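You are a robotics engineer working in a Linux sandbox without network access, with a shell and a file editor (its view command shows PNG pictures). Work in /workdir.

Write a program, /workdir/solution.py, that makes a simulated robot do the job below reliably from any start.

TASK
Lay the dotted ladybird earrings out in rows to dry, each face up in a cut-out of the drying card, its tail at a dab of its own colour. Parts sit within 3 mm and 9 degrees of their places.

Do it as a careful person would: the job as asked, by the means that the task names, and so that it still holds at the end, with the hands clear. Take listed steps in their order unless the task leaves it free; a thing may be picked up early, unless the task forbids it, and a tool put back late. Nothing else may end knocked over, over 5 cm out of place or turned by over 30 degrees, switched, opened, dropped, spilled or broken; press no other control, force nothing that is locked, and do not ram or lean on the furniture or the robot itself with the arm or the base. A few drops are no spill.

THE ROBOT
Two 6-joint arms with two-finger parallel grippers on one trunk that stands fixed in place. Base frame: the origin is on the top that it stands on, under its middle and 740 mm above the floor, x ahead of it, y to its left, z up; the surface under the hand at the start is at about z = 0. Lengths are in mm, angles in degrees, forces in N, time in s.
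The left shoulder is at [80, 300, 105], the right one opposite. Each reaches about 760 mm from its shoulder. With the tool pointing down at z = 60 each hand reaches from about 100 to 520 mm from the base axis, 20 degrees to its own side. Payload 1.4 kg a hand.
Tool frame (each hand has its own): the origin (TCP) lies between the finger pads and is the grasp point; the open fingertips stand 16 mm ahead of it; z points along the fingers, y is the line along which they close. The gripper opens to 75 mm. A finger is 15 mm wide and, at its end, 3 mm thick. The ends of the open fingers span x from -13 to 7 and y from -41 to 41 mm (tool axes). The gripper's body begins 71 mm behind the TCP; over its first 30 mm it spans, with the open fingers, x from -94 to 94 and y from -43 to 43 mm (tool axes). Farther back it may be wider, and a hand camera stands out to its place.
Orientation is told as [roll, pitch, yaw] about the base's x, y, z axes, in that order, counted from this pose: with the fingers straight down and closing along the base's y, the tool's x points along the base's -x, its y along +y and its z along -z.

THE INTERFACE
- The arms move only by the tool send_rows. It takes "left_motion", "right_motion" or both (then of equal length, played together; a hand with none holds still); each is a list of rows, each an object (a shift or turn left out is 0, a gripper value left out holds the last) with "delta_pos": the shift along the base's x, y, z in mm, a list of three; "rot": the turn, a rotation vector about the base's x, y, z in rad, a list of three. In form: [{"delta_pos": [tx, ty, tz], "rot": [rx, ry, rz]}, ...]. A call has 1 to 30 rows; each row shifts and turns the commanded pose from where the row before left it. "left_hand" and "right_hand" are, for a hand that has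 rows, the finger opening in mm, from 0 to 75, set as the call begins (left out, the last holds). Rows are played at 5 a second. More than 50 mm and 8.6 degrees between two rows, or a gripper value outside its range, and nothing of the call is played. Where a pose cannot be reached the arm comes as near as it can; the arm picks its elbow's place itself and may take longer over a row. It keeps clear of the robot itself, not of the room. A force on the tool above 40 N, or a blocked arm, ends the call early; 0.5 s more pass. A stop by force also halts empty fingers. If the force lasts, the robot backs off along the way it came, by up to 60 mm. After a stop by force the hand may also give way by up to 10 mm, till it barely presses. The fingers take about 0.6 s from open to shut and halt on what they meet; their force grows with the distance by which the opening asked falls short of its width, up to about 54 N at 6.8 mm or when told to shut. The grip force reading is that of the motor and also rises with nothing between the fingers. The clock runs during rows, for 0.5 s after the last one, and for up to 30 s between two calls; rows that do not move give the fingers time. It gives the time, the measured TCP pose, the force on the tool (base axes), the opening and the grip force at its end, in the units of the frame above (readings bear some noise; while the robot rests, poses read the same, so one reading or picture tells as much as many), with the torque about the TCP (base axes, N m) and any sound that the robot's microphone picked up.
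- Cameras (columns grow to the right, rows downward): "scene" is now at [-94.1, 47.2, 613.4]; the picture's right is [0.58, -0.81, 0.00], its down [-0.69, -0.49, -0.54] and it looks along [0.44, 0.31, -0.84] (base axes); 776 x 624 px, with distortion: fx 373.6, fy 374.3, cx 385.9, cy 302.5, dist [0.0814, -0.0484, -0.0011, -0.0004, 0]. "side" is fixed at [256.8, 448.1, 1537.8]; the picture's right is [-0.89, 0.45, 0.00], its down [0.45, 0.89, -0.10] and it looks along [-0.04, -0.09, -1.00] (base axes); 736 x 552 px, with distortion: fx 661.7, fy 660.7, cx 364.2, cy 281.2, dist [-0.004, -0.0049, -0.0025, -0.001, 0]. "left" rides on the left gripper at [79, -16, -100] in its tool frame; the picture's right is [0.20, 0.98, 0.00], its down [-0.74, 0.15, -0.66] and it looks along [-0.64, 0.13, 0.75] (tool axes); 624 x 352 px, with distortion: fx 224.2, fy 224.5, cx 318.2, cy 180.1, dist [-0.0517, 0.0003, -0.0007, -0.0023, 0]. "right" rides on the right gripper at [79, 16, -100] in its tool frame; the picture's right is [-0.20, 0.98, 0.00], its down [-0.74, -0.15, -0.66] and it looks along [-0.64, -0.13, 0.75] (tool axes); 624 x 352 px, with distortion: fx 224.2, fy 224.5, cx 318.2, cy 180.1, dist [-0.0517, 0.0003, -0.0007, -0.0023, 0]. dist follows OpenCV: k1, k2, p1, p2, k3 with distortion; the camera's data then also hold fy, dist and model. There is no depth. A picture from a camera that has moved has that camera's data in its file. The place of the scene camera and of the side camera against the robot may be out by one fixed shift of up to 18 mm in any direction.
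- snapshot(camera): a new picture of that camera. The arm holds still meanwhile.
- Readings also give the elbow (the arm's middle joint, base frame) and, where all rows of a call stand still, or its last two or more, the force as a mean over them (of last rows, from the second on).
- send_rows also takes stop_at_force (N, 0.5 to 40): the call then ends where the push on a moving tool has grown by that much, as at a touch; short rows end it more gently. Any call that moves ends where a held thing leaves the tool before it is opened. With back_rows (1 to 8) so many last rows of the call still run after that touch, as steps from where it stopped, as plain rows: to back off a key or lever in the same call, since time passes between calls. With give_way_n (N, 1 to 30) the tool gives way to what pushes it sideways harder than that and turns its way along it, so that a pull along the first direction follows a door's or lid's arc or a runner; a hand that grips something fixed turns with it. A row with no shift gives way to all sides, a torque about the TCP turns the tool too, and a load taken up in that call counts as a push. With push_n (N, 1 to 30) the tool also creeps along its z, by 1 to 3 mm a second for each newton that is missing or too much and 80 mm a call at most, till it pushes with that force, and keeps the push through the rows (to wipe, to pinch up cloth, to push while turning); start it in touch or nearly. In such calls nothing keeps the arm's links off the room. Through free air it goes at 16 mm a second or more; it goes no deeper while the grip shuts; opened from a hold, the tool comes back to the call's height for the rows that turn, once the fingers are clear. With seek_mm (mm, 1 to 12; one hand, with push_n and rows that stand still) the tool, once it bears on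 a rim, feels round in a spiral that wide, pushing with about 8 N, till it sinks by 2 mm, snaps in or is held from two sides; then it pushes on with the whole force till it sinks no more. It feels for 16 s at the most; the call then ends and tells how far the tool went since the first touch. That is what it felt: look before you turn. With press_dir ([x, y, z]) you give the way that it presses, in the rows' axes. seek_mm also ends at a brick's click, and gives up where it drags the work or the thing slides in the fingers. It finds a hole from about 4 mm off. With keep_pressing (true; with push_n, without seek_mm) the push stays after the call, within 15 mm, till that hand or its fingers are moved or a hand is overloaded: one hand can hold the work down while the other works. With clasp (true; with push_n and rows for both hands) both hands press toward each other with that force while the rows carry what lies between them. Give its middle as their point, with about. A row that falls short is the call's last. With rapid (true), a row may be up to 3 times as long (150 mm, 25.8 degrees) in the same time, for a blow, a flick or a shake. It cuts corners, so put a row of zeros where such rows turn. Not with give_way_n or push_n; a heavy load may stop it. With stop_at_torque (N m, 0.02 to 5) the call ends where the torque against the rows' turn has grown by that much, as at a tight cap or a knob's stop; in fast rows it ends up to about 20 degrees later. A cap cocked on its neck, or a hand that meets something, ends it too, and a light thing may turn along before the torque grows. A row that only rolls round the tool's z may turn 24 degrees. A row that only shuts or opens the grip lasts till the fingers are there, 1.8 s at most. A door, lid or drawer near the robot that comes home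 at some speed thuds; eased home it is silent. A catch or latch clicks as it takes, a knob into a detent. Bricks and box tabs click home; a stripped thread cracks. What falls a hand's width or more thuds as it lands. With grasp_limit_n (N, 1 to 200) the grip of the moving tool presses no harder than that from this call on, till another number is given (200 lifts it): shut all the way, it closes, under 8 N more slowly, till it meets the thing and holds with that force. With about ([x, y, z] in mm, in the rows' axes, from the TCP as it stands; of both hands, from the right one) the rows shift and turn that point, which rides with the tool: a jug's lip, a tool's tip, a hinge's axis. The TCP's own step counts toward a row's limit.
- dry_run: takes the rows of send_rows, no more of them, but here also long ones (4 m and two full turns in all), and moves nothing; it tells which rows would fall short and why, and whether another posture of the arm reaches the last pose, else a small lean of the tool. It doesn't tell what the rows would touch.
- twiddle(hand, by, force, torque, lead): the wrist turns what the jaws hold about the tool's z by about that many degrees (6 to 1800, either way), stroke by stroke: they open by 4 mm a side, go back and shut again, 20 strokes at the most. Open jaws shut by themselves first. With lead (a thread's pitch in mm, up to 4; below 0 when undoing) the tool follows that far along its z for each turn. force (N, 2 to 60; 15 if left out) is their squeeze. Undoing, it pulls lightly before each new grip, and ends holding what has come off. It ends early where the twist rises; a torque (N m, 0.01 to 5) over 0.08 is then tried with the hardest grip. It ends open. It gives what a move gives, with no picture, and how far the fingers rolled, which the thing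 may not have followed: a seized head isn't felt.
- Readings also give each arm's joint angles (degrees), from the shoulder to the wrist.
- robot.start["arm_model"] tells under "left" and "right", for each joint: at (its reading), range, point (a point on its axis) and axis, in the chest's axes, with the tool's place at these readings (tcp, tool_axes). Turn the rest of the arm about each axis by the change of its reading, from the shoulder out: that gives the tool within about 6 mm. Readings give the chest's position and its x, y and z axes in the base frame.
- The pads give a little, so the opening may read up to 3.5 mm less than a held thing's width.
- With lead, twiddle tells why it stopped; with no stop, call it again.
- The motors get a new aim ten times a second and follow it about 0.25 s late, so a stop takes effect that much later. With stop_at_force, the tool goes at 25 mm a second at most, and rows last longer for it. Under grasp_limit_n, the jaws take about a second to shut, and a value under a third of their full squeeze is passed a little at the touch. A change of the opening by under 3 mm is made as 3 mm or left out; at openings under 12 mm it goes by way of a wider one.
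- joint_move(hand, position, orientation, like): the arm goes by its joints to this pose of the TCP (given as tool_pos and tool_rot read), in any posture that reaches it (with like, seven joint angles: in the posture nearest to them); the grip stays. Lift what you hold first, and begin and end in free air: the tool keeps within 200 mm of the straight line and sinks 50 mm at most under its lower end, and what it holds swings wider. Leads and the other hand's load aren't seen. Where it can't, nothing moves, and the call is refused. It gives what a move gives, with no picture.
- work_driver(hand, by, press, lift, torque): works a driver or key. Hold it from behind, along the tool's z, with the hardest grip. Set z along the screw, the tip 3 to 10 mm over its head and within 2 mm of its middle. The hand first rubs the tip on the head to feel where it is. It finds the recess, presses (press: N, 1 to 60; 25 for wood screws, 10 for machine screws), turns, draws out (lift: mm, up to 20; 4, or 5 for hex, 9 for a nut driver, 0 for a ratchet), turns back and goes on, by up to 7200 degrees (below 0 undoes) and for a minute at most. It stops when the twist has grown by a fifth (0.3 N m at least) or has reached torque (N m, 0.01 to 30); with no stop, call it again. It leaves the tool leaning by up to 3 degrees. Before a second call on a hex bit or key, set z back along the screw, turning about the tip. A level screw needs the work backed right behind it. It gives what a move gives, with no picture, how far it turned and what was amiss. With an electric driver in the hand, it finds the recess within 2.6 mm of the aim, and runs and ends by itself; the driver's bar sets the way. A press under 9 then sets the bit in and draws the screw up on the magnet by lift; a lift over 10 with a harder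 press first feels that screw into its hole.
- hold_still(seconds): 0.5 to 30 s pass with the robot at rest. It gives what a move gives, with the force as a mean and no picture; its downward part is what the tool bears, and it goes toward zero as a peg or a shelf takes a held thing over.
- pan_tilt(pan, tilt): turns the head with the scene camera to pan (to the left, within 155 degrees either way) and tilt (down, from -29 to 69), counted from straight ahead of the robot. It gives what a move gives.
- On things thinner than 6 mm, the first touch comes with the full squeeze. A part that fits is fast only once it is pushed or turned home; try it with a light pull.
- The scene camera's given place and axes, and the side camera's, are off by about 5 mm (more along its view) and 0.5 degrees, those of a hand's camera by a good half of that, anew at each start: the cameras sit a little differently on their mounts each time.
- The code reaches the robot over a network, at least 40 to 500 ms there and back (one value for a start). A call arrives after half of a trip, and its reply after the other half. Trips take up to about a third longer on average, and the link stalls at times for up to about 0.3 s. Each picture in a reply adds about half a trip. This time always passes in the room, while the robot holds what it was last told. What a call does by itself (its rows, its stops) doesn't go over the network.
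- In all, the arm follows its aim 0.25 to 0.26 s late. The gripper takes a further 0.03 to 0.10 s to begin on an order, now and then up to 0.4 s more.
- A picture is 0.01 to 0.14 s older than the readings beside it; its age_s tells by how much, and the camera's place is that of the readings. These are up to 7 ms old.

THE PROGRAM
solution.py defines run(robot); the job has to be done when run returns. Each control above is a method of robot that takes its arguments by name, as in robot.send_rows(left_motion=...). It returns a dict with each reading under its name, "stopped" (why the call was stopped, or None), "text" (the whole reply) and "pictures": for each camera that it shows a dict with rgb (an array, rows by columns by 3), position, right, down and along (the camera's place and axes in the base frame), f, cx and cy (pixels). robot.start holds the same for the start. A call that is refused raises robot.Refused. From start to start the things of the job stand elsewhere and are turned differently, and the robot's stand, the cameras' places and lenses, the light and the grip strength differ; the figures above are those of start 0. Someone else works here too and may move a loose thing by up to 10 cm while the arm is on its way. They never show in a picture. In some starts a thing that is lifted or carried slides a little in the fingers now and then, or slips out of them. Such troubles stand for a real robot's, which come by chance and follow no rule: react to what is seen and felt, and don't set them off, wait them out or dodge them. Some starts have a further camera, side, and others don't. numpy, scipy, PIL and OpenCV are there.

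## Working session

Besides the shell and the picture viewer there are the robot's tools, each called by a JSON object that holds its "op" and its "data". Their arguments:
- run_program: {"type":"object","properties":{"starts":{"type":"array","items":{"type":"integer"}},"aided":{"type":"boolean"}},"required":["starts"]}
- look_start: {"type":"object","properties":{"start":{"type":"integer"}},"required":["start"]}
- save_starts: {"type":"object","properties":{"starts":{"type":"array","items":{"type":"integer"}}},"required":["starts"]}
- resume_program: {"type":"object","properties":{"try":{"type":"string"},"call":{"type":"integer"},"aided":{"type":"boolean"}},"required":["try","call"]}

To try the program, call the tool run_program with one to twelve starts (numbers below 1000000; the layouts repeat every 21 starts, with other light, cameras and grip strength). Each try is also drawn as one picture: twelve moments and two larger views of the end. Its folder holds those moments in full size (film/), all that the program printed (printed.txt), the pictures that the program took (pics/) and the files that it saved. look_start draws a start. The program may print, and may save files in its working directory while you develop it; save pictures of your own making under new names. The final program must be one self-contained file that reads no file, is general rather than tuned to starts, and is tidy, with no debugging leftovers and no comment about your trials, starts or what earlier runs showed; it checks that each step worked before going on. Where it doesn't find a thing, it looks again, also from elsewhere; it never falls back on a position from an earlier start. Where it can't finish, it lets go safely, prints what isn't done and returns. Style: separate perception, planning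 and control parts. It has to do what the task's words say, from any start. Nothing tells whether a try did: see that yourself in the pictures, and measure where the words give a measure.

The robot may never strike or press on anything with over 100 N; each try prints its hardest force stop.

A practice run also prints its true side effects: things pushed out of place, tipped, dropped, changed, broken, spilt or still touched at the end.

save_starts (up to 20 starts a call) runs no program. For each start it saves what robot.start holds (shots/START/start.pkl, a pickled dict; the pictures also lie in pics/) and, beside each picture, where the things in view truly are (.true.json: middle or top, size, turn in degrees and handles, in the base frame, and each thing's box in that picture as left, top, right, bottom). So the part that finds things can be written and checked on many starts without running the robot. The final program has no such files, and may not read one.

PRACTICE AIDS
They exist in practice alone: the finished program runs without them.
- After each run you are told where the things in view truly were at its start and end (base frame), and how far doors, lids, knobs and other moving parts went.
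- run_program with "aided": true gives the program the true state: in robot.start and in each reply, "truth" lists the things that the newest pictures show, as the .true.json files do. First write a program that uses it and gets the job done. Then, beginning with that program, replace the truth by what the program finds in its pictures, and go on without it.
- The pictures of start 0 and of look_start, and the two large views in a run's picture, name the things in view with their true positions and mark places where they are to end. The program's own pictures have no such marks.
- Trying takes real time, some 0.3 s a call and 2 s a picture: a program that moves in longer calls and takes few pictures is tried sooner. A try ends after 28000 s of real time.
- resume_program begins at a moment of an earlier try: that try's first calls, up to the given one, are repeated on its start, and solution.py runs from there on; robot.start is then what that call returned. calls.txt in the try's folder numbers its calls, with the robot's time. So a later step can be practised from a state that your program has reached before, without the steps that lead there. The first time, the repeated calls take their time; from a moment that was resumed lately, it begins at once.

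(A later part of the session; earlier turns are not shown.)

```bash
cd /workdir && cat src/30_earring* src/35_room* src/40_model*
```

```text
# ======================================================================================
# Perception: the earrings
# ======================================================================================
# Earring frame: origin in the middle of the body's underside, x toward the hook, z up.

DOME_MIDDLE, DOME_HALF = np.array([0.0, 0.0, 4.5]), np.array([10.2, 8.3, 5.0])
RIM_HALF = np.array([11.0, 9.0])
MARKS = ((-5.7, 2.95, 1.3, 1.3), (-1.47, 5.15, 1.3, 1.25), (3.1, 3.55, 1.3, 1.3),   # x, |y| and half axes:
         (8.4, 0.0, 2.0, 3.9), (-3.0, 0.0, 9.0, 0.3))                               # dots, head and seam
HOOK_CORNERS = np.array([(11.1, 2.5), (15.0, 5.0), (29.2, 4.9), (32.05, 2.1)])
HOOK_HEIGHT = 0.6


def dome_points(step=0.9, blur=0.55):
    """Points on the dome, and how much paint, rather than black, shows round each."""
    x, y = np.meshgrid(np.arange(-12, 12.01, 0.1), np.arange(-9.9, 9.91, 0.1))
    black = np.any([np.hypot((x - mx) / a, (np.abs(y) - my) / b) < 1 for mx, my, a, b in MARKS], 0)
    paint = ndimage.gaussian_filter(1.0 - black, 10 * blur)
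    x, y, paint = (grid[::round(10 * step), ::round(10 * step)] for grid in (x, y, paint))
    out = np.hypot(x / DOME_HALF[0], y / DOME_HALF[1])
    inside = out < 0.95
    return np.c_[x[inside], y[inside], DOME_MIDDLE[2] + DOME_HALF[2] * np.sqrt(1 - out[inside] ** 2)], paint[inside]


def hook_points():
    """Points along the wire loop."""
    corners = HOOK_CORNERS
    parts = ((0, (0.5,)), (1, np.linspace(0.05, 0.95, 8)), (2, (0.3, 0.7)))
    half = [corners[i] + part * (corners[i + 1] - corners[i]) for i, along in parts for part in along]
    half += [corners[3] * (1, part) for part in (0.25, 0.75)]
    return np.array([(x, side * y, HOOK_HEIGHT) for x, y in half for side in (-1, 1)])


DOME, DOME_PAINT = dome_points()
HOOK = hook_points()
RIM = np.array([(*RIM_HALF * (np.cos(angle), np.sin(angle)), 3.6) for angle in np.arange(32) * np.pi / 16])
PAINT_CHANNELS = np.float32([(1.0, -0.3, -0.3), (0.5, 0.5, -0.5), (-0.3, 1.0, -0.3), (0.3, 0.35, 0.35)])
PAINT_HUES = np.float32([(0.67, 0.17, 0.16), (0.5, 0.4, 0.1), (0.27, 0.53, 0.2), (0.33, 0.33, 0.34)])
GOLD_HUE = np.float32([0.45, 0.32, 0.23])


def hue_of(rgb):
    return (rgb + 0.02) / (rgb + 0.02).sum(-1, keepdims=True)


def behind_dome(points, eye, size=0.98):
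    """Whether the dome stands between the eye and these points (earring frame)."""
    start, way = (points - DOME_MIDDLE) / DOME_HALF, (eye[..., None, :] - points) / DOME_HALF
    nearest = np.maximum(-(start * way).sum(-1) / (way * way).sum(-1), 0)
    return np.linalg.norm(start + nearest[..., None] * way, axis=-1) < size


def with_domes(picture, poses):
    """The picture, with what lies behind earrings at these poses counted as hidden."""
    frames = [inverse(m) @ picture.pose for m in poses]
    covered = copy(picture)
    covered.hidden = lambda points: np.any(
        [picture.hidden(points)] + [behind_dome(apply(m, points), m[:3, 3], 1.2) for m in frames], 0)
    return covered


@dataclass
class EarringFit:
    seen: np.ndarray          # the earring's pose in the camera's frame
    colour: int               # the colour that its paint comes nearest to
    pattern: float            # how well dots, seam and head match, up to 1
    score: float              # the same with what outline and hook add

    def shows(self, colour):
        """Whether this is an earring of that colour, seen from its face."""
        return self.colour == colour and self.pattern > 0.45 and self.score > 0.92


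class EarringView:
    """The part of a picture round an earring of some colour, as evidence for its parts."""

    ZOOM = 3
    WEIGHTS = (1.0, 0.4, 0.5)
    STEPS = np.r_[[0.1] * 3, [0.005] * 3]

    def __init__(self, picture, seen, colour):
        self.picture = picture
        middle = apply(seen, DOME_MIDDLE[None])
        self.scale = self.ZOOM * picture.focal[0] / middle[0, 2]
        reach = int(55 * self.scale / self.ZOOM)
        at = np.clip(picture.pixels(middle)[0], 0, np.array(picture.rgb.shape[1::-1]) - 1).astype(int)
        self.corner = np.maximum(at - reach, 0)
        crop = picture.rgb[self.corner[1]:at[1] + reach, self.corner[0]:at[0] + reach] / np.float32(picture.neutral)
        rgb = np.maximum(cv2.resize(crop, None, fx=self.ZOOM, fy=self.ZOOM, interpolation=cv2.INTER_CUBIC), 0)
        self.marks = np.maximum(self.blurred(rgb @ PAINT_CHANNELS[colour], 0.3), 0) + 0.01
        hue = hue_of(self.blurred(rgb, 0.4))
        to_paint, to_gold = (np.linalg.norm(hue - other, axis=-1) for other in (PAINT_HUES[colour], GOLD_HUE))
        self.paint = 2 * to_gold / (to_paint + to_gold)
        light = np.log(self.blurred(rgb, 0.25) + 0.12)
        wire = np.tanh(np.maximum(self.ridges(light[..., 0] - light[..., 2], 1.5) / 0.2,
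                                  self.ridges(light[..., 0], 1.2) / 0.4))
        self.wire, self.wide_wire = 1.3 * self.blurred(wire, 0.4), 1.9 * self.blurred(wire, 0.9)

    def blurred(self, image, width):
        return cv2.GaussianBlur(image, (0, 0), width * self.scale)

    def ridges(self, image, radius):
        return cv2.morphologyEx(image, cv2.MORPH_TOPHAT, disk(radius * self.scale))

    def visible(self, seen):
        """The points of dome, rim and hook that show at this pose, and the dome's pattern at its points."""
        eye = inverse(seen)[:3, 3]
        normals = (DOME - DOME_MIDDLE) / DOME_HALF ** 2
        facing = normals @ eye / np.linalg.norm(normals, axis=1) / np.linalg.norm(eye)
        shown = self.picture.shows(apply(seen, np.vstack([DOME, RIM, HOOK])))
        dome, rim, hook = np.split(shown, np.cumsum([len(DOME), len(RIM)]))
        dome &= facing > 0.2
        hook &= ~behind_dome(HOOK + (0, 0, 0.4), eye, 1.05)
        rim &= ~behind_dome(RIM, eye, 1.05)
        return DOME[dome], RIM[rim], HOOK[hook], DOME_PAINT[dome], facing[dome]

    def evidence(self, seen, steps, visible, rough=False):
        """How clearly pattern, outline and hook show at the poses that these small steps lead to."""
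        dome, rim, hook, paint, facing = visible
        if len(dome) < 40 or len(rim) < 4:
            return np.zeros((len(steps), 3))
        trials = seen @ step_pose(np.vstack([np.zeros(6), np.diag(self.STEPS)]))
        uv = (self.picture.pixels(apply(trials, np.vstack([dome, rim, hook]))) - self.corner + 0.5) * self.ZOOM - 0.5
        uv = np.float32(uv[0] + np.tensordot(steps / self.STEPS, uv[1:] - uv[0], 1))
        on_dome, on_rim, on_hook = np.split(uv, np.cumsum([len(dome), len(rim)]), 1)

        def look_up(image, at):
            return cv2.remap(image, np.ascontiguousarray(at), None, cv2.INTER_LINEAR, borderMode=cv2.BORDER_REPLICATE)

        x, y, z = (dome / DOME_HALF).T
        weights = np.sqrt(facing / facing.sum())
        shading = np.linalg.qr(weights[:, None] * np.c_[np.ones(len(x)), x, y, z, x * x, x * y])[0]
        marks = look_up(self.marks, on_dome)
        marks = weights * np.log(np.vstack([paint, marks / marks.mean(1, keepdims=True)]) + 0.5)
        marks -= marks @ shading @ shading.T
        pattern = marks[1:] @ marks[0] / np.sqrt((marks[0] @ marks[0]) * ((marks[1:] ** 2).sum(1) + 0.03 ** 2))
        inner = facing * (paint > 0.9)
        outline = look_up(self.paint, on_dome) @ inner / inner.sum() - look_up(self.paint, on_rim).mean(1)
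        wire = look_up(self.wide_wire if rough else self.wire, on_hook).sum(1) if len(hook) else np.zeros(len(steps))
        return np.c_[pattern, outline, wire / max(len(hook), 14)]

    def search(self, seen, reach, yaws):
        """The best poses, with unlike yaws, among shifts up to reach in the earring's own plane."""
        shifts = np.arange(-reach, reach + 0.1, 1.0)
        steps = np.array([(x, y, 0, 0, 0, 0) for x in shifts for y in shifts if np.hypot(x, y) < reach + 1])
        found = []
        for yaw in yaws:
            turned = seen @ flat_pose(0, 0, yaw)
            scores = self.evidence(turned, steps, self.visible(turned), True) @ self.WEIGHTS
            found.append((scores.max(), yaw, turned @ step_pose(steps[scores.argmax()])))
        best = []
        for _, yaw, m in sorted(found, key=lambda entry: -entry[0]):
            if all(abs(wrapped(yaw - other)) > rad(20) for other, _ in best):
                best.append((yaw, m))
        return [m for _, m in best[:2]]

    def refine(self, seen, spread):
        """Climb to the best pose; spread says how freely each of its six numbers may change."""
        rng, spread = np.random.default_rng(0), np.asarray(spread, float)
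        visible, mean = self.visible(seen), np.zeros(6)
        cover = np.diag(np.minimum(spread, [0.8] * 3 + [rad(3)] * 3) ** 2)
        for _ in range(10):
            steps = rng.multivariate_normal(mean, cover, 200)
            scores = self.evidence(seen @ step_pose(mean), steps - mean, visible) @ self.WEIGHTS
            scores -= 0.004 * ((steps / np.maximum(spread, 1e-6)) ** 2).sum(1)
            best = steps[np.argsort(-scores)[:30]]
            cover = (best - mean).T @ (best - mean) / len(best)
            mean = best.mean(0)
        return self.judge(seen @ step_pose(mean))

    def judge(self, seen):
        visible = self.visible(seen)
        evidence = self.evidence(seen, np.zeros((1, 6)), visible)[0]
        points = visible[0] if len(visible[0]) else DOME
        rgb = np.median(sample(self.picture.rgb, self.picture.pixels(apply(seen, points))), 0)
        colour = np.linalg.norm(hue_of(rgb / self.picture.neutral) - PAINT_HUES, axis=1).argmin()
        return EarringFit(seen, int(colour), evidence[0], evidence @ self.WEIGHTS)


def fit_lying(picture, guess, colour, reach=5, yaws=rad(np.arange(0, 360, 6))):
    """Fit an earring that lies flat and face up near guess, a level pose; None if none shows there."""
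    seen = inverse(picture.pose) @ guess
    if not picture.inside(picture.pixels(apply(seen, DOME_MIDDLE[None])), 8)[0]:
        return None
    view = EarringView(picture, seen, colour)
    fits = [view.refine(start, (5, 5, 0, 0, 0, rad(20))) for start in view.search(seen, reach, yaws)]
    return max((fit for fit in fits if fit.shows(colour)), key=lambda fit: fit.score, default=None)


# ======================================================================================
# Perception: the table and what stands on it
# ======================================================================================

TABLE_MIDDLE, TABLE_HALF = np.array([300.0, 0.0]), np.array([420.0, 930.0])


def robot_cover(camera, capsules, bases, margin=14.0):
    """A test of which points, given in the frame of a camera at this pose, the robot hides."""
    spheres = [(centre, radius) for a, b, radius in capsules
               for centre in apply(inverse(camera), np.linspace(a, b, int(np.linalg.norm(b - a) / radius) + 2))]

    def hidden(points):
        rays = points / np.linalg.norm(points, axis=-1, keepdims=True)
        places = apply(camera, points)
        behind = np.zeros(points.shape[:-1], bool)
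        for centre, radius in spheres:
            if centre @ centre > (2 * radius + margin) ** 2:
                behind |= rays @ centre > np.sqrt(centre @ centre - (radius + margin) ** 2)
        for base in bases:
            behind |= to_box(places[..., :2] - base[:2], PLATE_HALF) < margin
        return behind

    return hidden


def table_colour(picture, card=None):
    """The colour of the bare table in a picture, beside the card if that is known; None if none shows."""
    points = np.mgrid[0:440:10, -800:800:10, 0:1].reshape(3, -1).T.astype(float)
    if card is not None:
        points = points[to_box(apply(inverse(card), points)[:, :2], CARD_HALF) > 15]
    seen = apply(inverse(picture.pose), points)
    seen = seen[picture.shows(seen)]
    seen = seen[np.argsort(np.linalg.norm(seen, axis=1))[:max(400, len(seen) // 2)]]
    return np.median(sample(picture.rgb, picture.pixels(seen)), 0) if len(seen) > 30 else None


def paints(rgb):
    """How much white-balanced colours look red, yellow and green; about 1 for a match."""
    red, green, blue = np.moveaxis(rgb, -1, 0)
    excess = np.stack([(red - 1.45 * np.maximum(green, blue)) / 0.35, (np.minimum(red, 1.25 * green) - 2 * blue) / 0.3,
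                       (green - np.maximum(red, blue)) / 0.3], -1)
    return np.clip(excess / (rgb.max(-1, keepdims=True) + 0.15), 0, 1.3)


def find_spots(top):
    """Places in a top view that look like an earring's body, with their colours, the clearest first."""
    radius = round(19 / top.scale)
    ring = disk(radius) - np.pad(disk(radius - 1), 1)
    ground = ndimage.percentile_filter(top.blurred(top.rgb[..., 1], 2.0), 88, footprint=ring)
    coloured = paints(top.rgb)
    strengths = np.dstack([top.blurred(coloured, 4.5) - 1.3 * top.blurred(coloured, 18.0),
                           2.5 * (top.blurred(top.rgb.min(-1), 3.5) / np.maximum(ground, 0.5) - 1)])
    strength = np.where(ndimage.binary_erosion(top.valid, disk(4 / top.scale)), strengths.max(-1), 0)
    peaks = (strength == cv2.dilate(strength, disk(14 / top.scale))) & (strength > 0.24)
    order = np.argsort(-strength[peaks])
    return list(zip(top.points[peaks][order], strengths[peaks].argmax(-1)[order]))


def lies_on_table(top, place):
    """Whether bare table surrounds this place."""
    ring = top.cells(place + 21 * axis_turn(2, np.arange(24) * np.pi / 12)[:, :, 0])
    rgb = top.rgb[ring][top.valid[ring]]
    level = rgb.mean(-1) + 1e-3
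    plain = (np.abs(rgb / level[:, None] - 1).max(-1) < 0.14) & (level > 0.55) & (level < 1.4)
    return len(rgb) > 6 and plain.mean() > 0.65


class Room:
    """How far points are from all that may stand up from the table, as the scene camera saw it.

    Whatever isn't bare table is taken to rise as high as it can without hiding bare table behind it.
    Overhangs can't be told from one viewpoint, so the far upper part of the room counts as wall.
    """

    CELL, HEIGHT = 8.0, 720.0
    OVERHANG = np.array([470.0, 350.0])

    def __init__(self, top, eye, card, spots):
        self.walls = [self.find_wall(top, side) for side in (-1, 1)]
        self.top, self.taken = top, self.find_taken(top, card, spots)
        self.corner = np.r_[top.corner, 0.0]
        axes = [np.arange(low, low + size, self.CELL)
                for low, size in zip(self.corner, np.r_[2 * TABLE_HALF, self.HEIGHT])]
        points = np.stack(np.meshgrid(*axes, indexing="ij"), -1)
        shadows = eye + (points - eye) * (eye[2] / np.maximum(eye[2] - points[..., 2:], 1.0))
        rows, columns = top.cells(shadows)
        backed = self.taken[rows, columns] | (np.abs(shadows[..., :2] - TABLE_MIDDLE) > TABLE_HALF).any(-1)
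        solid = np.logical_and.accumulate(backed, -1)
        self.distances = self.CELL * (ndimage.distance_transform_edt(~solid) - ndimage.distance_transform_edt(solid)
                                      + solid - 0.5)

    @staticmethod
    def find_wall(top, side):
        """How far to this side a straight edge runs along the whole table."""
        light = np.log(top.blurred(top.rgb.mean(-1), 2.5) + 0.04)
        usable = ndimage.binary_erosion(top.valid, iterations=3) & (top.points[..., 0] < 620)
        drop = np.where(usable, side * (np.roll(light, 1, 0) - np.roll(light, -1, 0)), 0)
        drop = ndimage.maximum_filter1d(drop, 3, 0)
        y = side * top.points[:, 0, 1]
        edge = ((drop > 0.06).sum(1) > np.maximum(0.6 * usable.sum(1), 150 / top.scale)) & (y > 380)
        return y[edge].min() + top.scale if edge.any() else np.inf

    def find_taken(self, top, card, spots):
        """The cells of the top view that are cut off from the bare table round the card."""
        light = np.log(top.blurred(top.rgb, 2.0) + 0.08)
        slopes = np.hypot(*np.gradient(light, top.scale, axis=(0, 1))).max(-1)
        seam = ndimage.maximum_filter(top.source, 5) != ndimage.minimum_filter(top.source, 5)
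        level = top.rgb.mean(-1)
        marks = top.valid & ((slopes > 0.03) & ~seam | (np.ptp(light, axis=-1) > 0.35) | (level < 0.45))
        from_card = to_box(apply(inverse(card), top.points)[..., :2], CARD_HALF)
        marks &= from_card > 20
        for place in spots:
            marks &= np.linalg.norm(top.points[..., :2] - place[:2], axis=-1) > 22
        parts, count = ndimage.label(cv2.dilate(marks.astype(np.uint8), disk(4 / top.scale)))
        large = [max(r.stop - r.start, c.stop - c.start) * top.scale > 55 for r, c in ndimage.find_objects(parts)]
        marks &= np.r_[False, large][parts]
        x, y = top.points[..., 0], top.points[..., 1]
        marks |= ~top.valid & (x > 260)
        within = (y > -self.walls[0]) & (y < self.walls[1]) & (x > -40)
        gap = disk(18 / top.scale)
        parts, _ = ndimage.label(within & (cv2.dilate(marks.astype(np.uint8), gap) == 0))
        free = np.isin(parts, parts[(from_card < 0) & (parts > 0)])
        return (cv2.dilate(free.astype(np.uint8), gap) == 0) & within

    def clearance(self, points):
        at = (points - self.corner) / self.CELL
        return ndimage.map_coordinates(self.distances, np.moveaxis(at, -1, 0), order=1, mode="nearest")

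    def wall_clearance(self, points):
        before = self.OVERHANG - points[..., ::2]
        return np.min([self.walls[1] - points[..., 1], self.walls[0] + points[..., 1],
                       np.linalg.norm(np.maximum(before, 0), axis=-1) + np.minimum(before.max(-1), 0)], 0)

    def is_table(self, points):
        return ~self.taken[self.top.cells(points)] & (self.wall_clearance(points) > 10) & (points[..., 0] > -90)


# ======================================================================================
# Perception: where the hands and the cameras truly are
# ======================================================================================

def read_tool(reading, hand):
    turn = Rotation.from_euler("xyz", reading[hand + "_tool_rot"], degrees=True).as_matrix()
    return pose(turn @ TOOL_DOWN, reading[hand + "_tool_pos"])


class HeadModel:
    """The scene camera's pose, corrected for its seat and height so that its pictures agree."""

    SPREAD = np.r_[5, 5, 8, rad([0.5] * 3), 10]
    VIEW_NOISE = np.r_[1.0, 1.0, 1.5, rad([0.3, 0.3, 0.15])]

    def __init__(self):
        self.numbers = np.zeros(7)

    def camera(self, read_pose):
        return raised(read_pose @ step_pose(self.numbers[:6]), self.numbers[6])

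    def calibrate(self, views):
        """Fit the numbers to views of the card, each (the camera's pose as read, the card as seen)."""
        read, seen = (np.array(part) for part in zip(*views))
        first = levelled(read[0] @ seen[0], CARD_TOP)

        def residuals(x):
            self.numbers = self.SPREAD * x[:7]
            misses = pose_step(inverse(first @ flat_pose(*x[7:])) @ self.camera(read) @ seen)
            return np.r_[x[:7], (misses / self.VIEW_NOISE).ravel()]

        residuals(least_squares(residuals, np.zeros(10), loss="soft_l1", f_scale=2.0, max_nfev=30).x)


class ArmModel:
    """The true poses of one hand and its camera, from the joints as read and as commanded.

    Its numbers: the joints' zero offsets, their wind-up under the motors' pull, their sag
    under the hand's weight, the place and lean of the stand, and the camera's seat.
    "True" means true to the table as the scene camera shows it.
    """

    OFFSET, WIND_UP, SAG, STAND, SEAT = np.split(np.arange(28), [6, 12, 17, 22])
    USUAL = np.r_[np.zeros(6), 0.45, 0.075, 0.09, 0.16, 0.12, 0.11,
                  rad([0.0015, 0.0011, 0.0057, 0.0057, 0.0057]), np.zeros(11)]
    SPREAD = np.r_[rad([2, 1, 1, 3, 3, 3]), 0.15, 0.04, 0.04, 0.06, 0.06, 0.06,
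                   rad([0.001, 0.001, 0.003, 0.003, 0.003]), 14, 14, 3, rad([0.7, 0.7]),
                   [2.5] * 3, rad([0.25] * 3)]
    VIEW_NOISE = np.r_[[0.5] * 3, rad([0.1] * 3)]
    HAND_MIDDLE = np.array([-40.0, 0.0, -100.0])

    def __init__(self, start, hand):
        self.kinematics = Kinematics(start, hand)
        self.read_mount = inverse(read_tool(start, hand)) @ Picture(start["pictures"][hand]).read_pose
        self.adopt(self.USUAL)

    def adopt(self, numbers):
        self.numbers = numbers
        self.mount = self.read_mount @ step_pose(numbers[self.SEAT])
        foot = pose(place=self.kinematics.base * (1, 1, 0))
        self.stand = foot @ step_pose(np.r_[numbers[self.STAND], 0]) @ inverse(foot)

    def links(self, read, command):
        """The joints' angles behind their springs."""
        return read - self.numbers[self.WIND_UP] * (command - read)

    def levers(self, links):
        """The lever of the hand's weight about each joint but the first."""
        upper, fore, wrist, tool = self.kinematics.frames(links)
        middle = apply(tool, self.HAND_MIDDLE[None])[..., 0, :]
        centre = apply(tool, -WRIST_TO_TCP[None])[..., 0, :]
        axes = [(frame[..., :3, 3], frame[..., :3, 1]) for frame in (upper, fore, wrist)]
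        axes += [(centre, wrist[..., :3, 0]), (centre, tool[..., :3, 2])]
        return np.stack([np.cross(middle - point, axis)[..., 2] for point, axis in axes], -1)

    def true_joints(self, links):
        joints = links + self.numbers[self.OFFSET]
        joints[..., 1:] += self.numbers[self.SAG] * self.levers(links)
        return joints

    def tool(self, links):
        return self.stand @ self.kinematics.tool(self.true_joints(links))

    def solve(self, tool):
        """The links' angles for true tool poses."""
        wanted = self.kinematics.joints(inverse(self.stand) @ tool)
        links = wanted - self.numbers[self.OFFSET]
        for _ in range(2):
            links = links + wanted - self.true_joints(links)
        return links

    def calibrate(self, views, card, fingertips=None):
        """Fit the numbers to views of the card, each (read, command, the card as seen), and to the
        fingertips as seen; returns the root mean square miss of each view, in noise units."""
        read, command, seen = (np.array(part) for part in zip(*views))

        def misses():
            told = card @ inverse(self.mount @ seen)
            return pose_step(inverse(self.tool(self.links(read, command))) @ told) / self.VIEW_NOISE

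        def residuals(x):
            self.adopt(self.USUAL + self.SPREAD * x)
            tips = [] if fingertips is None else (apply(self.mount, fingertips[None])[0] - TIP) / 0.25
            return np.r_[x, tips, misses().ravel()]

        residuals(least_squares(residuals, (self.numbers - self.USUAL) / self.SPREAD,
                                loss="soft_l1", f_scale=2.0, max_nfev=20, ftol=1e-3).x)
        return np.sqrt(np.mean(misses() ** 2, 1))
```

```bash
cd /workdir && cat src/15_hand* src/20_card*; cat dev/trace.py dev/x8.py dev/build.sh dev/t.sh
```

```text
# ======================================================================================
# Perception: the hand in its own camera
# ======================================================================================
# Cross-sections of a finger in the tool frame: z, far x, near x, thickness.

FINGER = np.array([(-48.0, -34.0, 6.2, 22.5), (-12.0, -27.8, 6.4, 7.3), (TIP_DEPTH, -6.4, 5.85, 2.6)])
FINGER_GAP = 0.35


def finger_section(z):
    return [np.interp(z, FINGER[:, 0], column) for column in FINGER.T[1:]]


def hand_cover(mount, opening, margin=1.0):
    """A test of which points, given in the camera's frame, the hand hides."""
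    eye, x = mount[:3, 3], np.linspace(7.0, -35.0, 15)

    def hidden(points):
        way = apply(mount, points) - eye
        part = (x - eye[0]) / np.minimum(way[..., :1], -1e-3)
        y, z = np.abs(eye[1] + part * way[..., 1:2]), eye[2] + part * way[..., 2:]
        far, _, thickness = finger_section(z)
        depth = y - opening / 2 - FINGER_GAP
        finger = (z < TIP_DEPTH + margin) & (x > far - margin) & (depth > -margin) & (depth < thickness + margin)
        body = (z < FINGER[0, 0] + 2) & (y < 65)
        return ((finger | body) & (part < 1)).any(-1)

    return hidden


def finger_outline(opening):
    """Points on the outline of the wide-open fingers, and the way out of the finger at each."""
    z = np.arange(-11.0, 15.1, 1.5)
    far, near, thickness = finger_section(z)
    points, ways = [], []
    for side in (-1, 1):
        inner = side * (opening / 2 + FINGER_GAP)
        points += [np.c_[far, np.full(len(z), inner), z], np.c_[near, inner + side * thickness, z],
                   np.tile((near[-1], inner + side * thickness[-1] / 2, TIP_DEPTH), (4, 1))]
        ways += [np.tile((0, -side, 0), (len(z), 1)), np.tile((0, side, 0), (len(z), 1)),
                 np.tile((0.7, 0, 0.7), (4, 1))]
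    return np.vstack(points), np.vstack(ways)


def find_fingertips(pictures, mount, opening):
    """The middle between the fingertips in the camera's frame, from pictures of unlike backgrounds."""
    image = cv2.GaussianBlur(np.percentile([p.rgb.mean(-1) for p in pictures], 75, 0), (0, 0), 0.6)
    points, ways = finger_outline(opening)
    seen = inverse(mount)
    shifts = np.stack(np.meshgrid(*[np.arange(-6.0, 6.1)] * 3), -1).reshape(-1, 3)
    best = np.zeros(3)
    for step, width in ((1.2, 1.2), (0.3, 0.6), (0.08, 0.6)):
        trials = best + step * shifts
        outer, inner = (sample(image, pictures[0].pixels(apply(seen, points + way) + trials[:, None]))
                        for way in (width * ways, -width * ways))
        best = trials[(outer - inner).sum(1).argmax()]
    return apply(seen, TIP[None])[0] + best


# ======================================================================================
# Perception: the card
# ======================================================================================
# Card frame: origin in the middle of its top face, x from the dabs toward the hooks, z up.

COLOURS = ("red", "yellow", "green", "white")
CARD_HALF = np.array([85.0, 155.0])
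CARD_TOP = 10.3
SLOT_DEPTH = 2.25
SLOT_TAILS = np.array([(x, 36.0 * (3.5 - i), 0.0) for x in (25.0, -53.0) for i in range(8)])
SLOT_WIDE, SLOT_NARROW = (24.0, 10.05), (46.0, 7.05)     # where each part ends, its half width
DABS = SLOT_TAILS + (-7.3, 0.0, 0.5)


def card_edges():
    """Points on the card's edges, their normals toward the top face, and their slot (or -1)."""
    rows = []
    (step, wide), (end, narrow) = SLOT_WIDE, SLOT_NARROW
    for slot, (x, y, _) in enumerate(SLOT_TAILS):
        for side in (-1, 1):
            for part in (0.12, 0.37, 0.63, 0.88):
                rows.append((x + step * part, y + side * wide, 0, side, slot))
                rows.append((x + step + (end - step) * part, y + side * narrow, 0, side, slot))
            for part in (0.25, 0.7):
                rows.append((x, y + side * part * wide, -1, 0, slot))
                rows.append((x + end, y + side * part * narrow, 1, 0, slot))
    for side in (-1, 1):
        rows += [(side * CARD_HALF[0], y, -side, 0, -1) for y in np.linspace(-149, 149, 50)]
        rows += [(x, side * CARD_HALF[1], 0, -side, -1) for x in np.linspace(-79, 79, 28)]
    rows = np.array(rows, float)
    zeros = np.zeros(len(rows))
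    return np.c_[rows[:, :2], zeros], np.c_[rows[:, 2:4], zeros], rows[:, 4].astype(int)


EDGE_POINTS, EDGE_NORMALS, EDGE_SLOTS = card_edges()


def warmth(rgb):
    """Red over blue, from -1 to 1: high on the card, whatever its shade."""
    return (rgb[..., 0] - rgb[..., 2]) / (rgb[..., 0] + rgb[..., 2] + 12.0)


@dataclass
class CardFit:
    seen: np.ndarray          # the card's pose in the camera's frame
    share: float              # share of the edge points in view that were found
    count: int


def find_edges(picture, image, seen, reach, keep):
    """The strongest rise within reach pixels across each of the kept edge points."""
    points, normals = EDGE_POINTS[keep], EDGE_NORMALS[keep]
    at = picture.pixels(apply(seen, points))
    along = picture.pixels(apply(seen, points + np.cross(normals, (0, 0, 0.5)))) - at
    across = np.c_[along[:, 1], -along[:, 0]] / (np.linalg.norm(along, axis=1)[:, None] + 1e-9)
    outward = ((picture.pixels(apply(seen, points + 0.5 * normals)) - at) * across).sum(1)
    across *= np.sign(outward)[:, None]
    steps = np.arange(-reach - 1, reach + 1.01, 0.25)
    profile = sample(image, at[:, None] + steps[None, :, None] * across[:, None])
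    rise = profile[:, 8:] - profile[:, :-8]
    best = rise.argmax(1)
    rows, peak = np.arange(len(best)), np.clip(best, 2, rise.shape[1] - 3)
    before, top, after = (rise[rows, peak + k] for k in (-2, 0, 2))
    shift = steps[peak + 4] + 0.25 * (before - after) / np.minimum(before - 2 * top + after, -1e-6)
    found = (best == peak) & (top > 3 + 0.12 * np.abs(profile).max(1)) & (np.abs(shift) < reach)
    return points[found], (at + shift[:, None] * across)[found], across[found]


def fit_card(picture, seen, reaches=(6, 4, 2.5, 2)):
    """Refine the card's pose in the camera's frame on its edges; None if too few are found."""
    image = cv2.GaussianBlur(picture.rgb[..., 0] - picture.rgb[..., 2], (0, 0), 0.6)
    prior = np.diag([1 / 8.0] * 3 + [1 / rad(3)] * 3)
    for reach in reaches:
        points = apply(seen, EDGE_POINTS)
        keep = picture.shows(points, reach + 2)
        if keep.sum() < 40:
            return None
        points, edge, across = find_edges(picture, image, seen, reach, keep)
        if len(points) < 30:
            return None
        weights = np.ones(len(points))
        for _ in range(5):
            trials = seen @ step_pose(np.vstack([np.zeros(6), np.diag([1e-2] * 3 + [1e-4] * 3)]))
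            errors = ((picture.pixels(apply(trials, points)) - edge) * across).sum(-1)
            jacobian = ((errors[1:] - errors[0]).T / ([1e-2] * 3 + [1e-4] * 3))
            weights = 1 / (1 + (errors[0] / (reach / 6)) ** 2)
            weight = (jacobian.T * weights) @ jacobian
            seen = seen @ step_pose(-np.linalg.solve(weight + prior ** 2, (jacobian.T * weights) @ errors[0]))
    count = int((np.abs(errors[0]) < 0.7).sum())
    return CardFit(seen, count / keep.sum(), count)


def card_template(scale, size):
    """What the card adds to card_clues, as weights; the middle of the image is its middle."""
    x, y = (np.indices((size, size))[::-1] - (size - 1) / 2) * scale

    def box(x0, x1, y0, half):
        return (x > x0) & (x < x1) & (np.abs(y - y0) < half)

    face = box(-CARD_HALF[0], CARD_HALF[0], 0, CARD_HALF[1])
    border = box(-CARD_HALF[0] - 12, CARD_HALF[0] + 12, 0, CARD_HALF[1] + 12) & ~face
    slots, dabs = np.zeros_like(face), np.zeros_like(face)
    for (tail, middle, _), dab in zip(SLOT_TAILS, DABS):
        for end, half in (SLOT_WIDE, SLOT_NARROW):
            slots |= box(tail, tail + end, middle, half)
        dabs |= np.hypot(x - dab[0], y - dab[1]) < 5
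    top = face & ~slots & ~dabs
    return np.dstack([0.4 * top - 1.0 * border, 0.4 * top - 1.0 * slots, 3.0 * dabs - 0.1 * top]).astype(np.float32)


def card_clues(top):
    """Per cell of a top view: how brown it is, how much lighter than its surroundings, how dab-like."""
    view, valid, scale = 128 * top.rgb, top.valid, top.scale
    brown = np.clip((warmth(view) - 0.12) / 0.15, 0, 1) * (view[..., 1] > view[..., 2])
    light = np.log(view[..., 0] + 8)
    lighter = np.clip((light - cv2.GaussianBlur(light, (0, 0), 14 / scale)) / 0.25, -1, 1)
    hue = view / (view.sum(-1, keepdims=True) + 24)
    card_hue = np.median(hue[brown > 0.9], 0) if (brown > 0.9).any() else hue.mean((0, 1))
    odd = np.clip(np.linalg.norm(hue - card_hue, axis=-1) / 0.15, 0, 1) * (view.max(-1) > 50)
    among_brown = np.clip(2 * cv2.GaussianBlur(brown, (0, 0), 12 / scale) - 0.5, 0, 1)
    return (np.dstack([brown, lighter * among_brown, odd * among_brown]) * valid[..., None]).astype(np.float32)


def search_card(pictures, middle, half, yaws):
    """The card's pose that best explains the pictures, within half of middle and among yaws."""
    scale, size = 2.5, 153
    clues = card_clues(TopView(pictures, middle, np.asarray(half) + scale * (size - 1) / 2, scale, CARD_TOP))
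    template, best = card_template(scale, size), (-np.inf, None)
    for yaw in yaws:
        turn = cv2.getRotationMatrix2D(((size - 1) / 2,) * 2, -np.degrees(yaw), 1.0)
        scores = cv2.matchTemplate(clues, cv2.warpAffine(template, turn, (size, size)), cv2.TM_CCORR)
        _, score, _, at = cv2.minMaxLoc(scores)
        if score > best[0]:
            best = (score, flat_pose(*(np.asarray(middle) - half + scale * np.array(at)), yaw, CARD_TOP))
    return best[1]


DAB_TINTS = np.array([(0.1, -1.0, -1.0), (0.32, 0.36, -0.6), (-0.75, 0.1, -0.77), (0.38, 0.62, 0.93)])


def read_dabs(picture, seen):
    """Each dab's index in COLOURS, judged against the card beside it; -1 where it can't be told."""
    ring = 2.2 * axis_turn(2, np.arange(6) * np.pi / 3)[:, :, 0]
    offsets = np.vstack([ring, [(0, 0, 0), (0, 12, 0), (0, -12, 0), (-9, 0, 0)]])
    points = apply(seen, (DABS[:, None] + offsets).reshape(-1, 3))
    clear = picture.shows(points)
    colours = sample(picture.rgb, picture.pixels(points)).reshape(len(DABS), -1, 3)
    tint = np.log((np.median(colours[:, :7], 1) + 4) / (np.median(colours[:, 7:], 1) + 4))
    misses = np.linalg.norm(tint[:, None] - DAB_TINTS, axis=-1)
    sure = clear.reshape(len(DABS), -1).all(1) & (misses.min(1) < 0.65 * np.linalg.norm(tint, axis=1))
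    return np.where(sure, misses.argmin(1), -1)


def dab_votes(picture, seen, dabs):
    """How many dabs show the colour known for them, less twice those that show another."""
    read = read_dabs(picture, seen)
    both = (read >= 0) & (dabs >= 0)
    return int((read == dabs)[both].sum() - 2 * (read != dabs)[both].sum())


def settle_card(picture, seen, dabs):
    """Fit the card from a rough pose that may be out by whole cut-outs."""
    reaches = (10, 8, 6, 4, 2.5, 2)
    first = fit_card(picture, seen, reaches)
    if first is None:
        return None
    shifts = [(78.0 * row, 36.0 * column, 0.0) for row in (-1, 0, 1) for column in range(-4, 5)]
    poses = [first.seen @ pose(place=shift) for shift in sorted(shifts, key=np.linalg.norm)]
    poses.sort(key=lambda m: -dab_votes(picture, m, dabs))
    fits = [fit for fit in (fit_card(picture, m, reaches[2:]) for m in poses[:4]) if fit]
    return max(fits, default=None,
               key=lambda fit: fit.share + 0.02 * dab_votes(picture, fit.seen, dabs))


# ---- development only ----
import pickle, time, traceback
np.set_printoptions(suppress=True, linewidth=190, precision=2)
LOG, TR, T0, ST = [], open("trace.txt", "w"), time.time(), dict(call=0, pic=0, t=0, depth=0, truth=None, job=None)
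KK = np.array([1, 1, 1, 57.3, 57.3, 57.3])
def tr(*a):
    print("%4d p%3d %5.0fs" % (ST["call"], ST["pic"], ST["t"]), " " * ST["depth"], *a, file=TR, flush=True)
def fp(m): return "(%.0f %.0f %.0f %.0f°)" % (*m[:3, 3], np.degrees(yaw_of(m)))
def show(x):
    if isinstance(x, Arm): return x.hand
    if isinstance(x, Earring): return "%s%s%s h%d" % (COLOURS[x.colour], fp(x.place), "c" * x.checked, x.handled)
    if isinstance(x, EarringFit): return "fit p%.2f s%.2f c%d" % (x.pattern, x.score, x.colour)
    if isinstance(x, Transfer):
        i = np.abs(GRASPS - x.grasp).sum((1, 2)).argmin()
        return "T[%s g(%d,%d,%d) cost %.1f slot %s spot %s]" % (x.arm.hand, (0, 180)[i // 7 % 2], (0, 13, -13, 26, -26, 39, -39)[i // 14], (0, 10, -10, 20, -20, 29, -29)[i % 7], x.cost, x.slot, x.spot is not None and fp(x.spot))
    if isinstance(x, np.ndarray) and x.shape == (4, 4): return fp(x)
    if isinstance(x, Picture): return "pic"
    if isinstance(x, float): return "%.2f" % x
    if isinstance(x, Exception): return repr(x)
    if isinstance(x, (list, tuple)) and len(x) < 6: return "[" + ",".join(show(y) for y in x) + "]"
    return str(x)[:60] if not callable(x) else "fn"
def wrap(owner, name, before=True, after=False):
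    f = getattr(owner, name) if owner else globals()[name]
    def g(*a, **k):
        args = a[1:] if owner else a
        if before: tr(name, *map(show, args))
        ST["depth"] += 1; t = time.process_time()
        try: r = f(*a, **k)
        except Exception as e:
            tr("!", name, repr(e)); raise
        finally: ST["depth"] -= 1
        if after: tr(name, "->", show(r), "%.1fs" % (time.process_time() - t))
        return r
    if owner: setattr(owner, name, g)
    else: globals()[name] = g
for n in "survey inspect pick seat put_down empty_hand search check_card calibrate lay_out look_round".split(): wrap(Job, n)
wrap(Planner, "transfer", False, True); wrap(Scene, "is_seated", False, True)
_fe = Scene.find_earring
def fe(self, p, e):
    t = time.process_time(); r = _fe(self, p, e); tr("find_earring ->", r, show(e), "%.1fs" % (time.process_time() - t)); return r
Scene.find_earring = fe
_settle = Arm.settle
def settle(self, aim, tol, tries):
    ms = []
    def aim2():
        grip, goal = aim(); ms.append(self.miss(self.links, grip, goal)); return grip, goal
    try: return _settle(self, aim2, tol, tries)
    finally:
        LOG.append(("settle", ST["call"], ms))
        if ms: tr("settle", len(ms) - 1, ms[0] * KK, ms[-1] * KK)
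Arm.settle = settle
_held = fit_held
def fit_held(p, mount, held, colour):
    r = _held(p, mount, held, colour); d = None if r is None else pose_step(inverse(held) @ r) * KK
    LOG.append(("held", ST["pic"], held, r))
    if d is None or abs(d[:2]).max() > .6 or abs(d[5]) > 2: tr("held change", d)
    return r
_cal = ArmModel.calibrate
def cal(self, views, card, tips=None):
    r = _cal(self, views, card, tips)
    if tips is not None: tr("cal", r, (self.numbers - self.USUAL) / self.SPREAD); LOG.append(("cal", ST["pic"], views, card, tips, self.numbers))
    return r
ArmModel.calibrate = cal
_sv = Scene.survey
def sv(self, pics, extra):
    _sv(self, pics, extra); tr("card", fp(self.card), "dabs", "".join("rygw?"[d] for d in self.dabs), "walls", np.array(self.room.walls), "loose", len(self.loose), " ".join("%s%.0f,%.0f" % ("rygw"[e.colour], *e.place[:2, 3]) for e in self.loose))
Scene.survey = sv
_bal = Scene.balance
def bal(self, p, cam):
    _bal(self, p, cam); job = ST["job"]
    LOG.append(("pic", ST["pic"], dict(call=ST["call"], cam=cam, pose=p.pose, read_pose=p.read_pose, neutral=p.neutral, focal=p.focal, centre=p.centre, dist=p.dist, card=self.card, filled=self.filled.copy(), votes=self.votes.copy(), head=self.head.numbers,
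        loose=[(e.place, e.colour, e.checked, e.handled) for e in self.loose], truth=ST["truth"],
        arms=[dict(read=a.read, command=a.command, numbers=a.model.numbers, held=a.held, opening=a.opening, parked=a.parked, calibrated=a.calibrated) for a in job.arms])))
Scene.balance = bal
_init = Job.__init__
def init(self, robot): ST["job"] = self; _init(self, robot)
Job.__init__ = init
CAP = 1200
class Proxy:
    def __init__(self, robot): self.robot, self.start, self.Refused = robot, robot.start, robot.Refused; ST["truth"] = robot.start.get("truth")
    def __getattr__(self, name):
        def call(**k):
            if ST["call"] > CAP: raise KeyboardInterrupt("cap")
            r = getattr(self.robot, name)(**k); ST["call"] += 1; ST["t"] = r.get("t", ST["t"])
            if r.get("pictures"): ST["pic"] += 1; ST["truth"] = r.get("truth")
            if r.get("stopped") or "out of reach" in r["text"] or "fall short" in r["text"]: tr("REPLY", name, r["text"] if name == "dry_run" else (r.get("stopped"), [l for l in r["text"].split("\n") if "force" in l or "reach" in l]))
            if name == "send_rows": LOG.append(("move", ST["call"], {a: b for a, b in r.items() if a not in ("text", "truth", "pictures")}, [a.command for a in ST["job"].arms]))
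            if "sound" in r["text"] or "heard" in r["text"]: tr("SOUND", [l for l in r["text"].split("\n") if "sound" in l or "heard" in l])
            return r
        return call
_run = run
def run(robot):
    LOG.append(("start", robot.start))
    try: _run(Proxy(robot))
    except BaseException: tr(traceback.format_exc()); print(traceback.format_exc()[-400:] if ST["call"] <= CAP else "CAP")
    finally:
        pickle.dump(LOG, open("log.pkl", "wb")); t = open("trace.txt").read()
        print("calls", ST["call"], "pics", ST["pic"], "real %.0f s" % (time.time() - T0), "cpu %.0f" % time.process_time(), {k: t.count(" " + k + " ") for k in ("pick", "seat", "put_down", "empty_hand", "search", "calibrate")})

def tip_pose(turn, pitch, lean, x, z):
    axes = axis_turn(2, turn) @ axis_turn(1, pitch) @ axis_turn(0, lean) @ TOOL_DOWN
    corners = np.array([(a, b, TIP_DEPTH) for a in (-6.2, 6.0) for b in (-3, 3)]) @ axes.T
    w = np.exp(-(corners[:, 2] - corners[:, 2].min()) / 1.0); low = w @ corners / w.sum()
    return pose(axes, np.array([x - low[0], -low[1], z - corners[:, 2].min()]))

def true_of(e, job):
    T = ST["truth"] or []; c = [(t["centre"], t["yaw"], t["tilt"]) for t in T if "lady" in t["name"] and np.hypot(*(np.array(t["centre"][:2]) - apply(e.place, np.array([[11., 0, 0]]))[0, :2])) < 25]
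    return c[0] if c else None

def drag(self, arm, e, grip, shift, press):
    self.go(arm, raised(e.place @ grip, HOVER))
    if not self.scene.find_earring(self.look(arm), e): raise Setback("lost")
    place = e.place; arm.set_fingers(0.0)
    arm.slide(raised(place @ grip, 4), rehearse=True)
    arm.settle(lambda: (inverse(grip), raised(place, 4)), self.PICK_TOLERANCE, 6)
    arm.touch_down(place @ grip)
    start = arm.tool; tr("contact", arm.miss(arm.links, inverse(grip), place) * KK)
    self.look(arm)
    lag = arm.lag.copy()
    arm.slide(raised(start, -press), 6.0); arm.lag = lag.copy()
    arm.slide(pose(place=(*shift, -press)) @ start, 5.0); arm.lag = lag.copy()
    got = (arm.tool - start)[:3, 3]
    arm.slide(raised(arm.tool, HOVER)); arm.set_fingers(OPEN)
    e.place = pose(place=(*got[:2], 0)) @ place; want = e.place
    ok = self.scene.find_earring(self.look(arm), e)
    return ok, got, pose_step(inverse(want) @ e.place) * KK, (e.place - place)[:2, 3]

def trial(self, arm, e, rng, kind):
    pl = self.planner; sc = self.scene
    for _ in range(300):
        if kind in ("hook", "dome"):
            a = (rad(rng.uniform(0, 360)), rad(rng.choice([0, 20, 29, -20, -35])), rad(rng.choice([0, 15, -15] if kind == "hook" else [0, 30, -30, 42, -42])))
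            grip = tip_pose(*a, *((23, 0) if kind == "hook" else (0, 9.5)))
            way = yaw_of(e.place) + rad(rng.uniform(-50, 50)) if kind == "hook" else rng.uniform(0, 6.28)
            shift = 45 * np.array([np.cos(way), np.sin(way)]); end = pose(place=(*shift, 0)) @ e.place
            P = apply(end, np.array([[0, 0, 0], [30., 0, 0]]))
            if sc.from_card(P).min() < 22 or cdist(P, sc.others(e)[:, :3, 3]).min() < 40 or sc.room.clearance(P).min() < 30: continue
            if pl.grasp_risk(arm, np.array([e.place @ grip, end @ grip]), e).max() < 7: break
        else:
            a = (rad(rng.choice([0, 180]) + rng.choice([52, -52, 65, -65, 78, -78, 90] if kind == "skew" else [0, 13, -26, 39, 65])), rad(rng.choice([0, 20, 29, -20] if kind == "skew" else [-38, -45])))
            grip = grasp_pose(*a)
            if pl.grasp_risk(arm, (e.place @ grip)[None], e).max() < 9: break
    else: return
    a = np.degrees(a).round().tolist(); before = e.place
    if kind in ("hook", "dome"):
        press = float(rng.choice([2, 5]))
        r = drag(self, arm, e, grip, shift, press); tr("RESULT", kind, a, "way", round(np.degrees(wrapped(way - yaw_of(before)))), "press", press, r[0], "tool", r[1], "moved %.0f" % np.linalg.norm(r[3]), "off", r[2][[0, 1, 5]])
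    else:
        if not self.pick(arm, e, grip): return tr("RESULT", kind, a, "moved")
        op, h = arm.opening, arm.held; tt = [(t["centre"][2], t["tilt"]) for t in ST["truth"] if "lady" in t["name"] and t["centre"][2] > 20]
        self.put_down(arm, e, before); ok = sc.find_earring(self.look(arm), e)
        tr("RESULT", kind, a, "op", op, "true", tt, "held", (pose_step(grip @ h) * KK)[[0, 1, 2, 5]], ok, (pose_step(inverse(before) @ e.place) * KK)[[0, 1, 5]])

def short_test(robot, arm):
    k = arm.kinematics
    q = k.joints(pose(axis_turn(1, rad(20)) @ TOOL_DOWN, (k.base[0] + 110, k.base[1] * 1.25, 55)))
    def send(tag, rows):
        r = robot.send_rows(**{arm.hand + "_motion": rows}); arm.note(r)
        tr("SHORT", tag, r[arm.hand + "_tool_pos"], r[arm.hand + "_tool_rot"], r["stopped"], [l for l in r["text"].split("\n") if "reach" in l or "command" in l])
    arm.glide(q); z = [{"delta_pos": [0, 0, 0]}] * 3
    send("rest", z); send("in 70", [{"delta_pos": [-7, 0, 0]}] * 10 + z); send("stay", z); send("out 70", [{"delta_pos": [7, 0, 0]}] * 10 + z)
    send("in-out 70", [{"delta_pos": [-7, 0, 0]}] * 10 + [{"delta_pos": [7, 0, 0]}] * 10 + z)

def rise_with(self, arm, earring):
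    if not 12 < arm.opening < 25: raise Setback("the fingers didn't close on the earring %s" % arm.opening)
    arm.slide(raised(arm.tool, HOVER))
    held = fit_held(self.look(arm), arm.model.mount, arm.held, earring.colour)
    if held is not None: arm.held = held
Job.rise_with = rise_with
RELEASE = 30.
def work(self):
    first = self.scene_picture(self.robot.start["pictures"]["scene"])
    for arm in self.arms:
        arm.glide(np.r_[arm.links[0], HOME[1:]], OPEN); arm.glide(HOME); arm.park()
    self.survey([first])
    arm = min(self.arms, key=lambda arm: apart(pose(place=arm.kinematics.base), self.scene.card)); self.use(arm)
    rng = np.random.default_rng(int(abs(self.scene.card[0, 3]) * 100)); n = 0
    E = sorted(self.scene.loose, key=lambda e: abs(np.linalg.norm(e.place[:2, 3] - arm.kinematics.base[:2]) - 280))[:5]
    for kind in ("hook", "dome", "skew", "steep", "hook", "dome"):
        for e in E:
            if ST["call"] > 520 or e not in self.scene.loose: continue
            try:
                if not e.checked:
                    self.go(arm, self.planner.view(arm, e.place[:3, 3], self.VIEW_HEIGHTS[0])[1]); self.scene.find_earring(self.look(arm), e)
                if e.checked: trial(self, arm, e, rng, kind)
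            except Setback as s:
                tr("RESULT", kind, "SETBACK", s); e.checked = False
                if arm.held is not None: self.let_go(arm, e)
                self.rise(arm); arm.set_fingers(OPEN)
    self.reach(arm, HOME, OPEN); short_test(self.robot, arm)
Job.work = work
#!/bin/bash
# usage: build.sh [extra files]  -> solution.py
cd /workdir; cat src/[0-8]*.py "$@" > solution.py; python3 -m py_compile solution.py && wc -l solution.py
#!/bin/bash
# t.sh RUN [width]: condensed trace
cut -c1-${2:-200} /workdir/runs/$1/trace.txt | grep -v "settle\|find_earring -> True\|survey\|is_seated -> True\|held change" | awk '/ card \(/{s=substr($0,index($0,"card"),12);if(s==l)next;l=s} /look_round$/{next} {sub(/^ *[0-9]+ /,"");sub(/ *[0-9]+s /," ");print}' | grep -v " seat \(left\|right\)\|pick \(left\|right\)"
```

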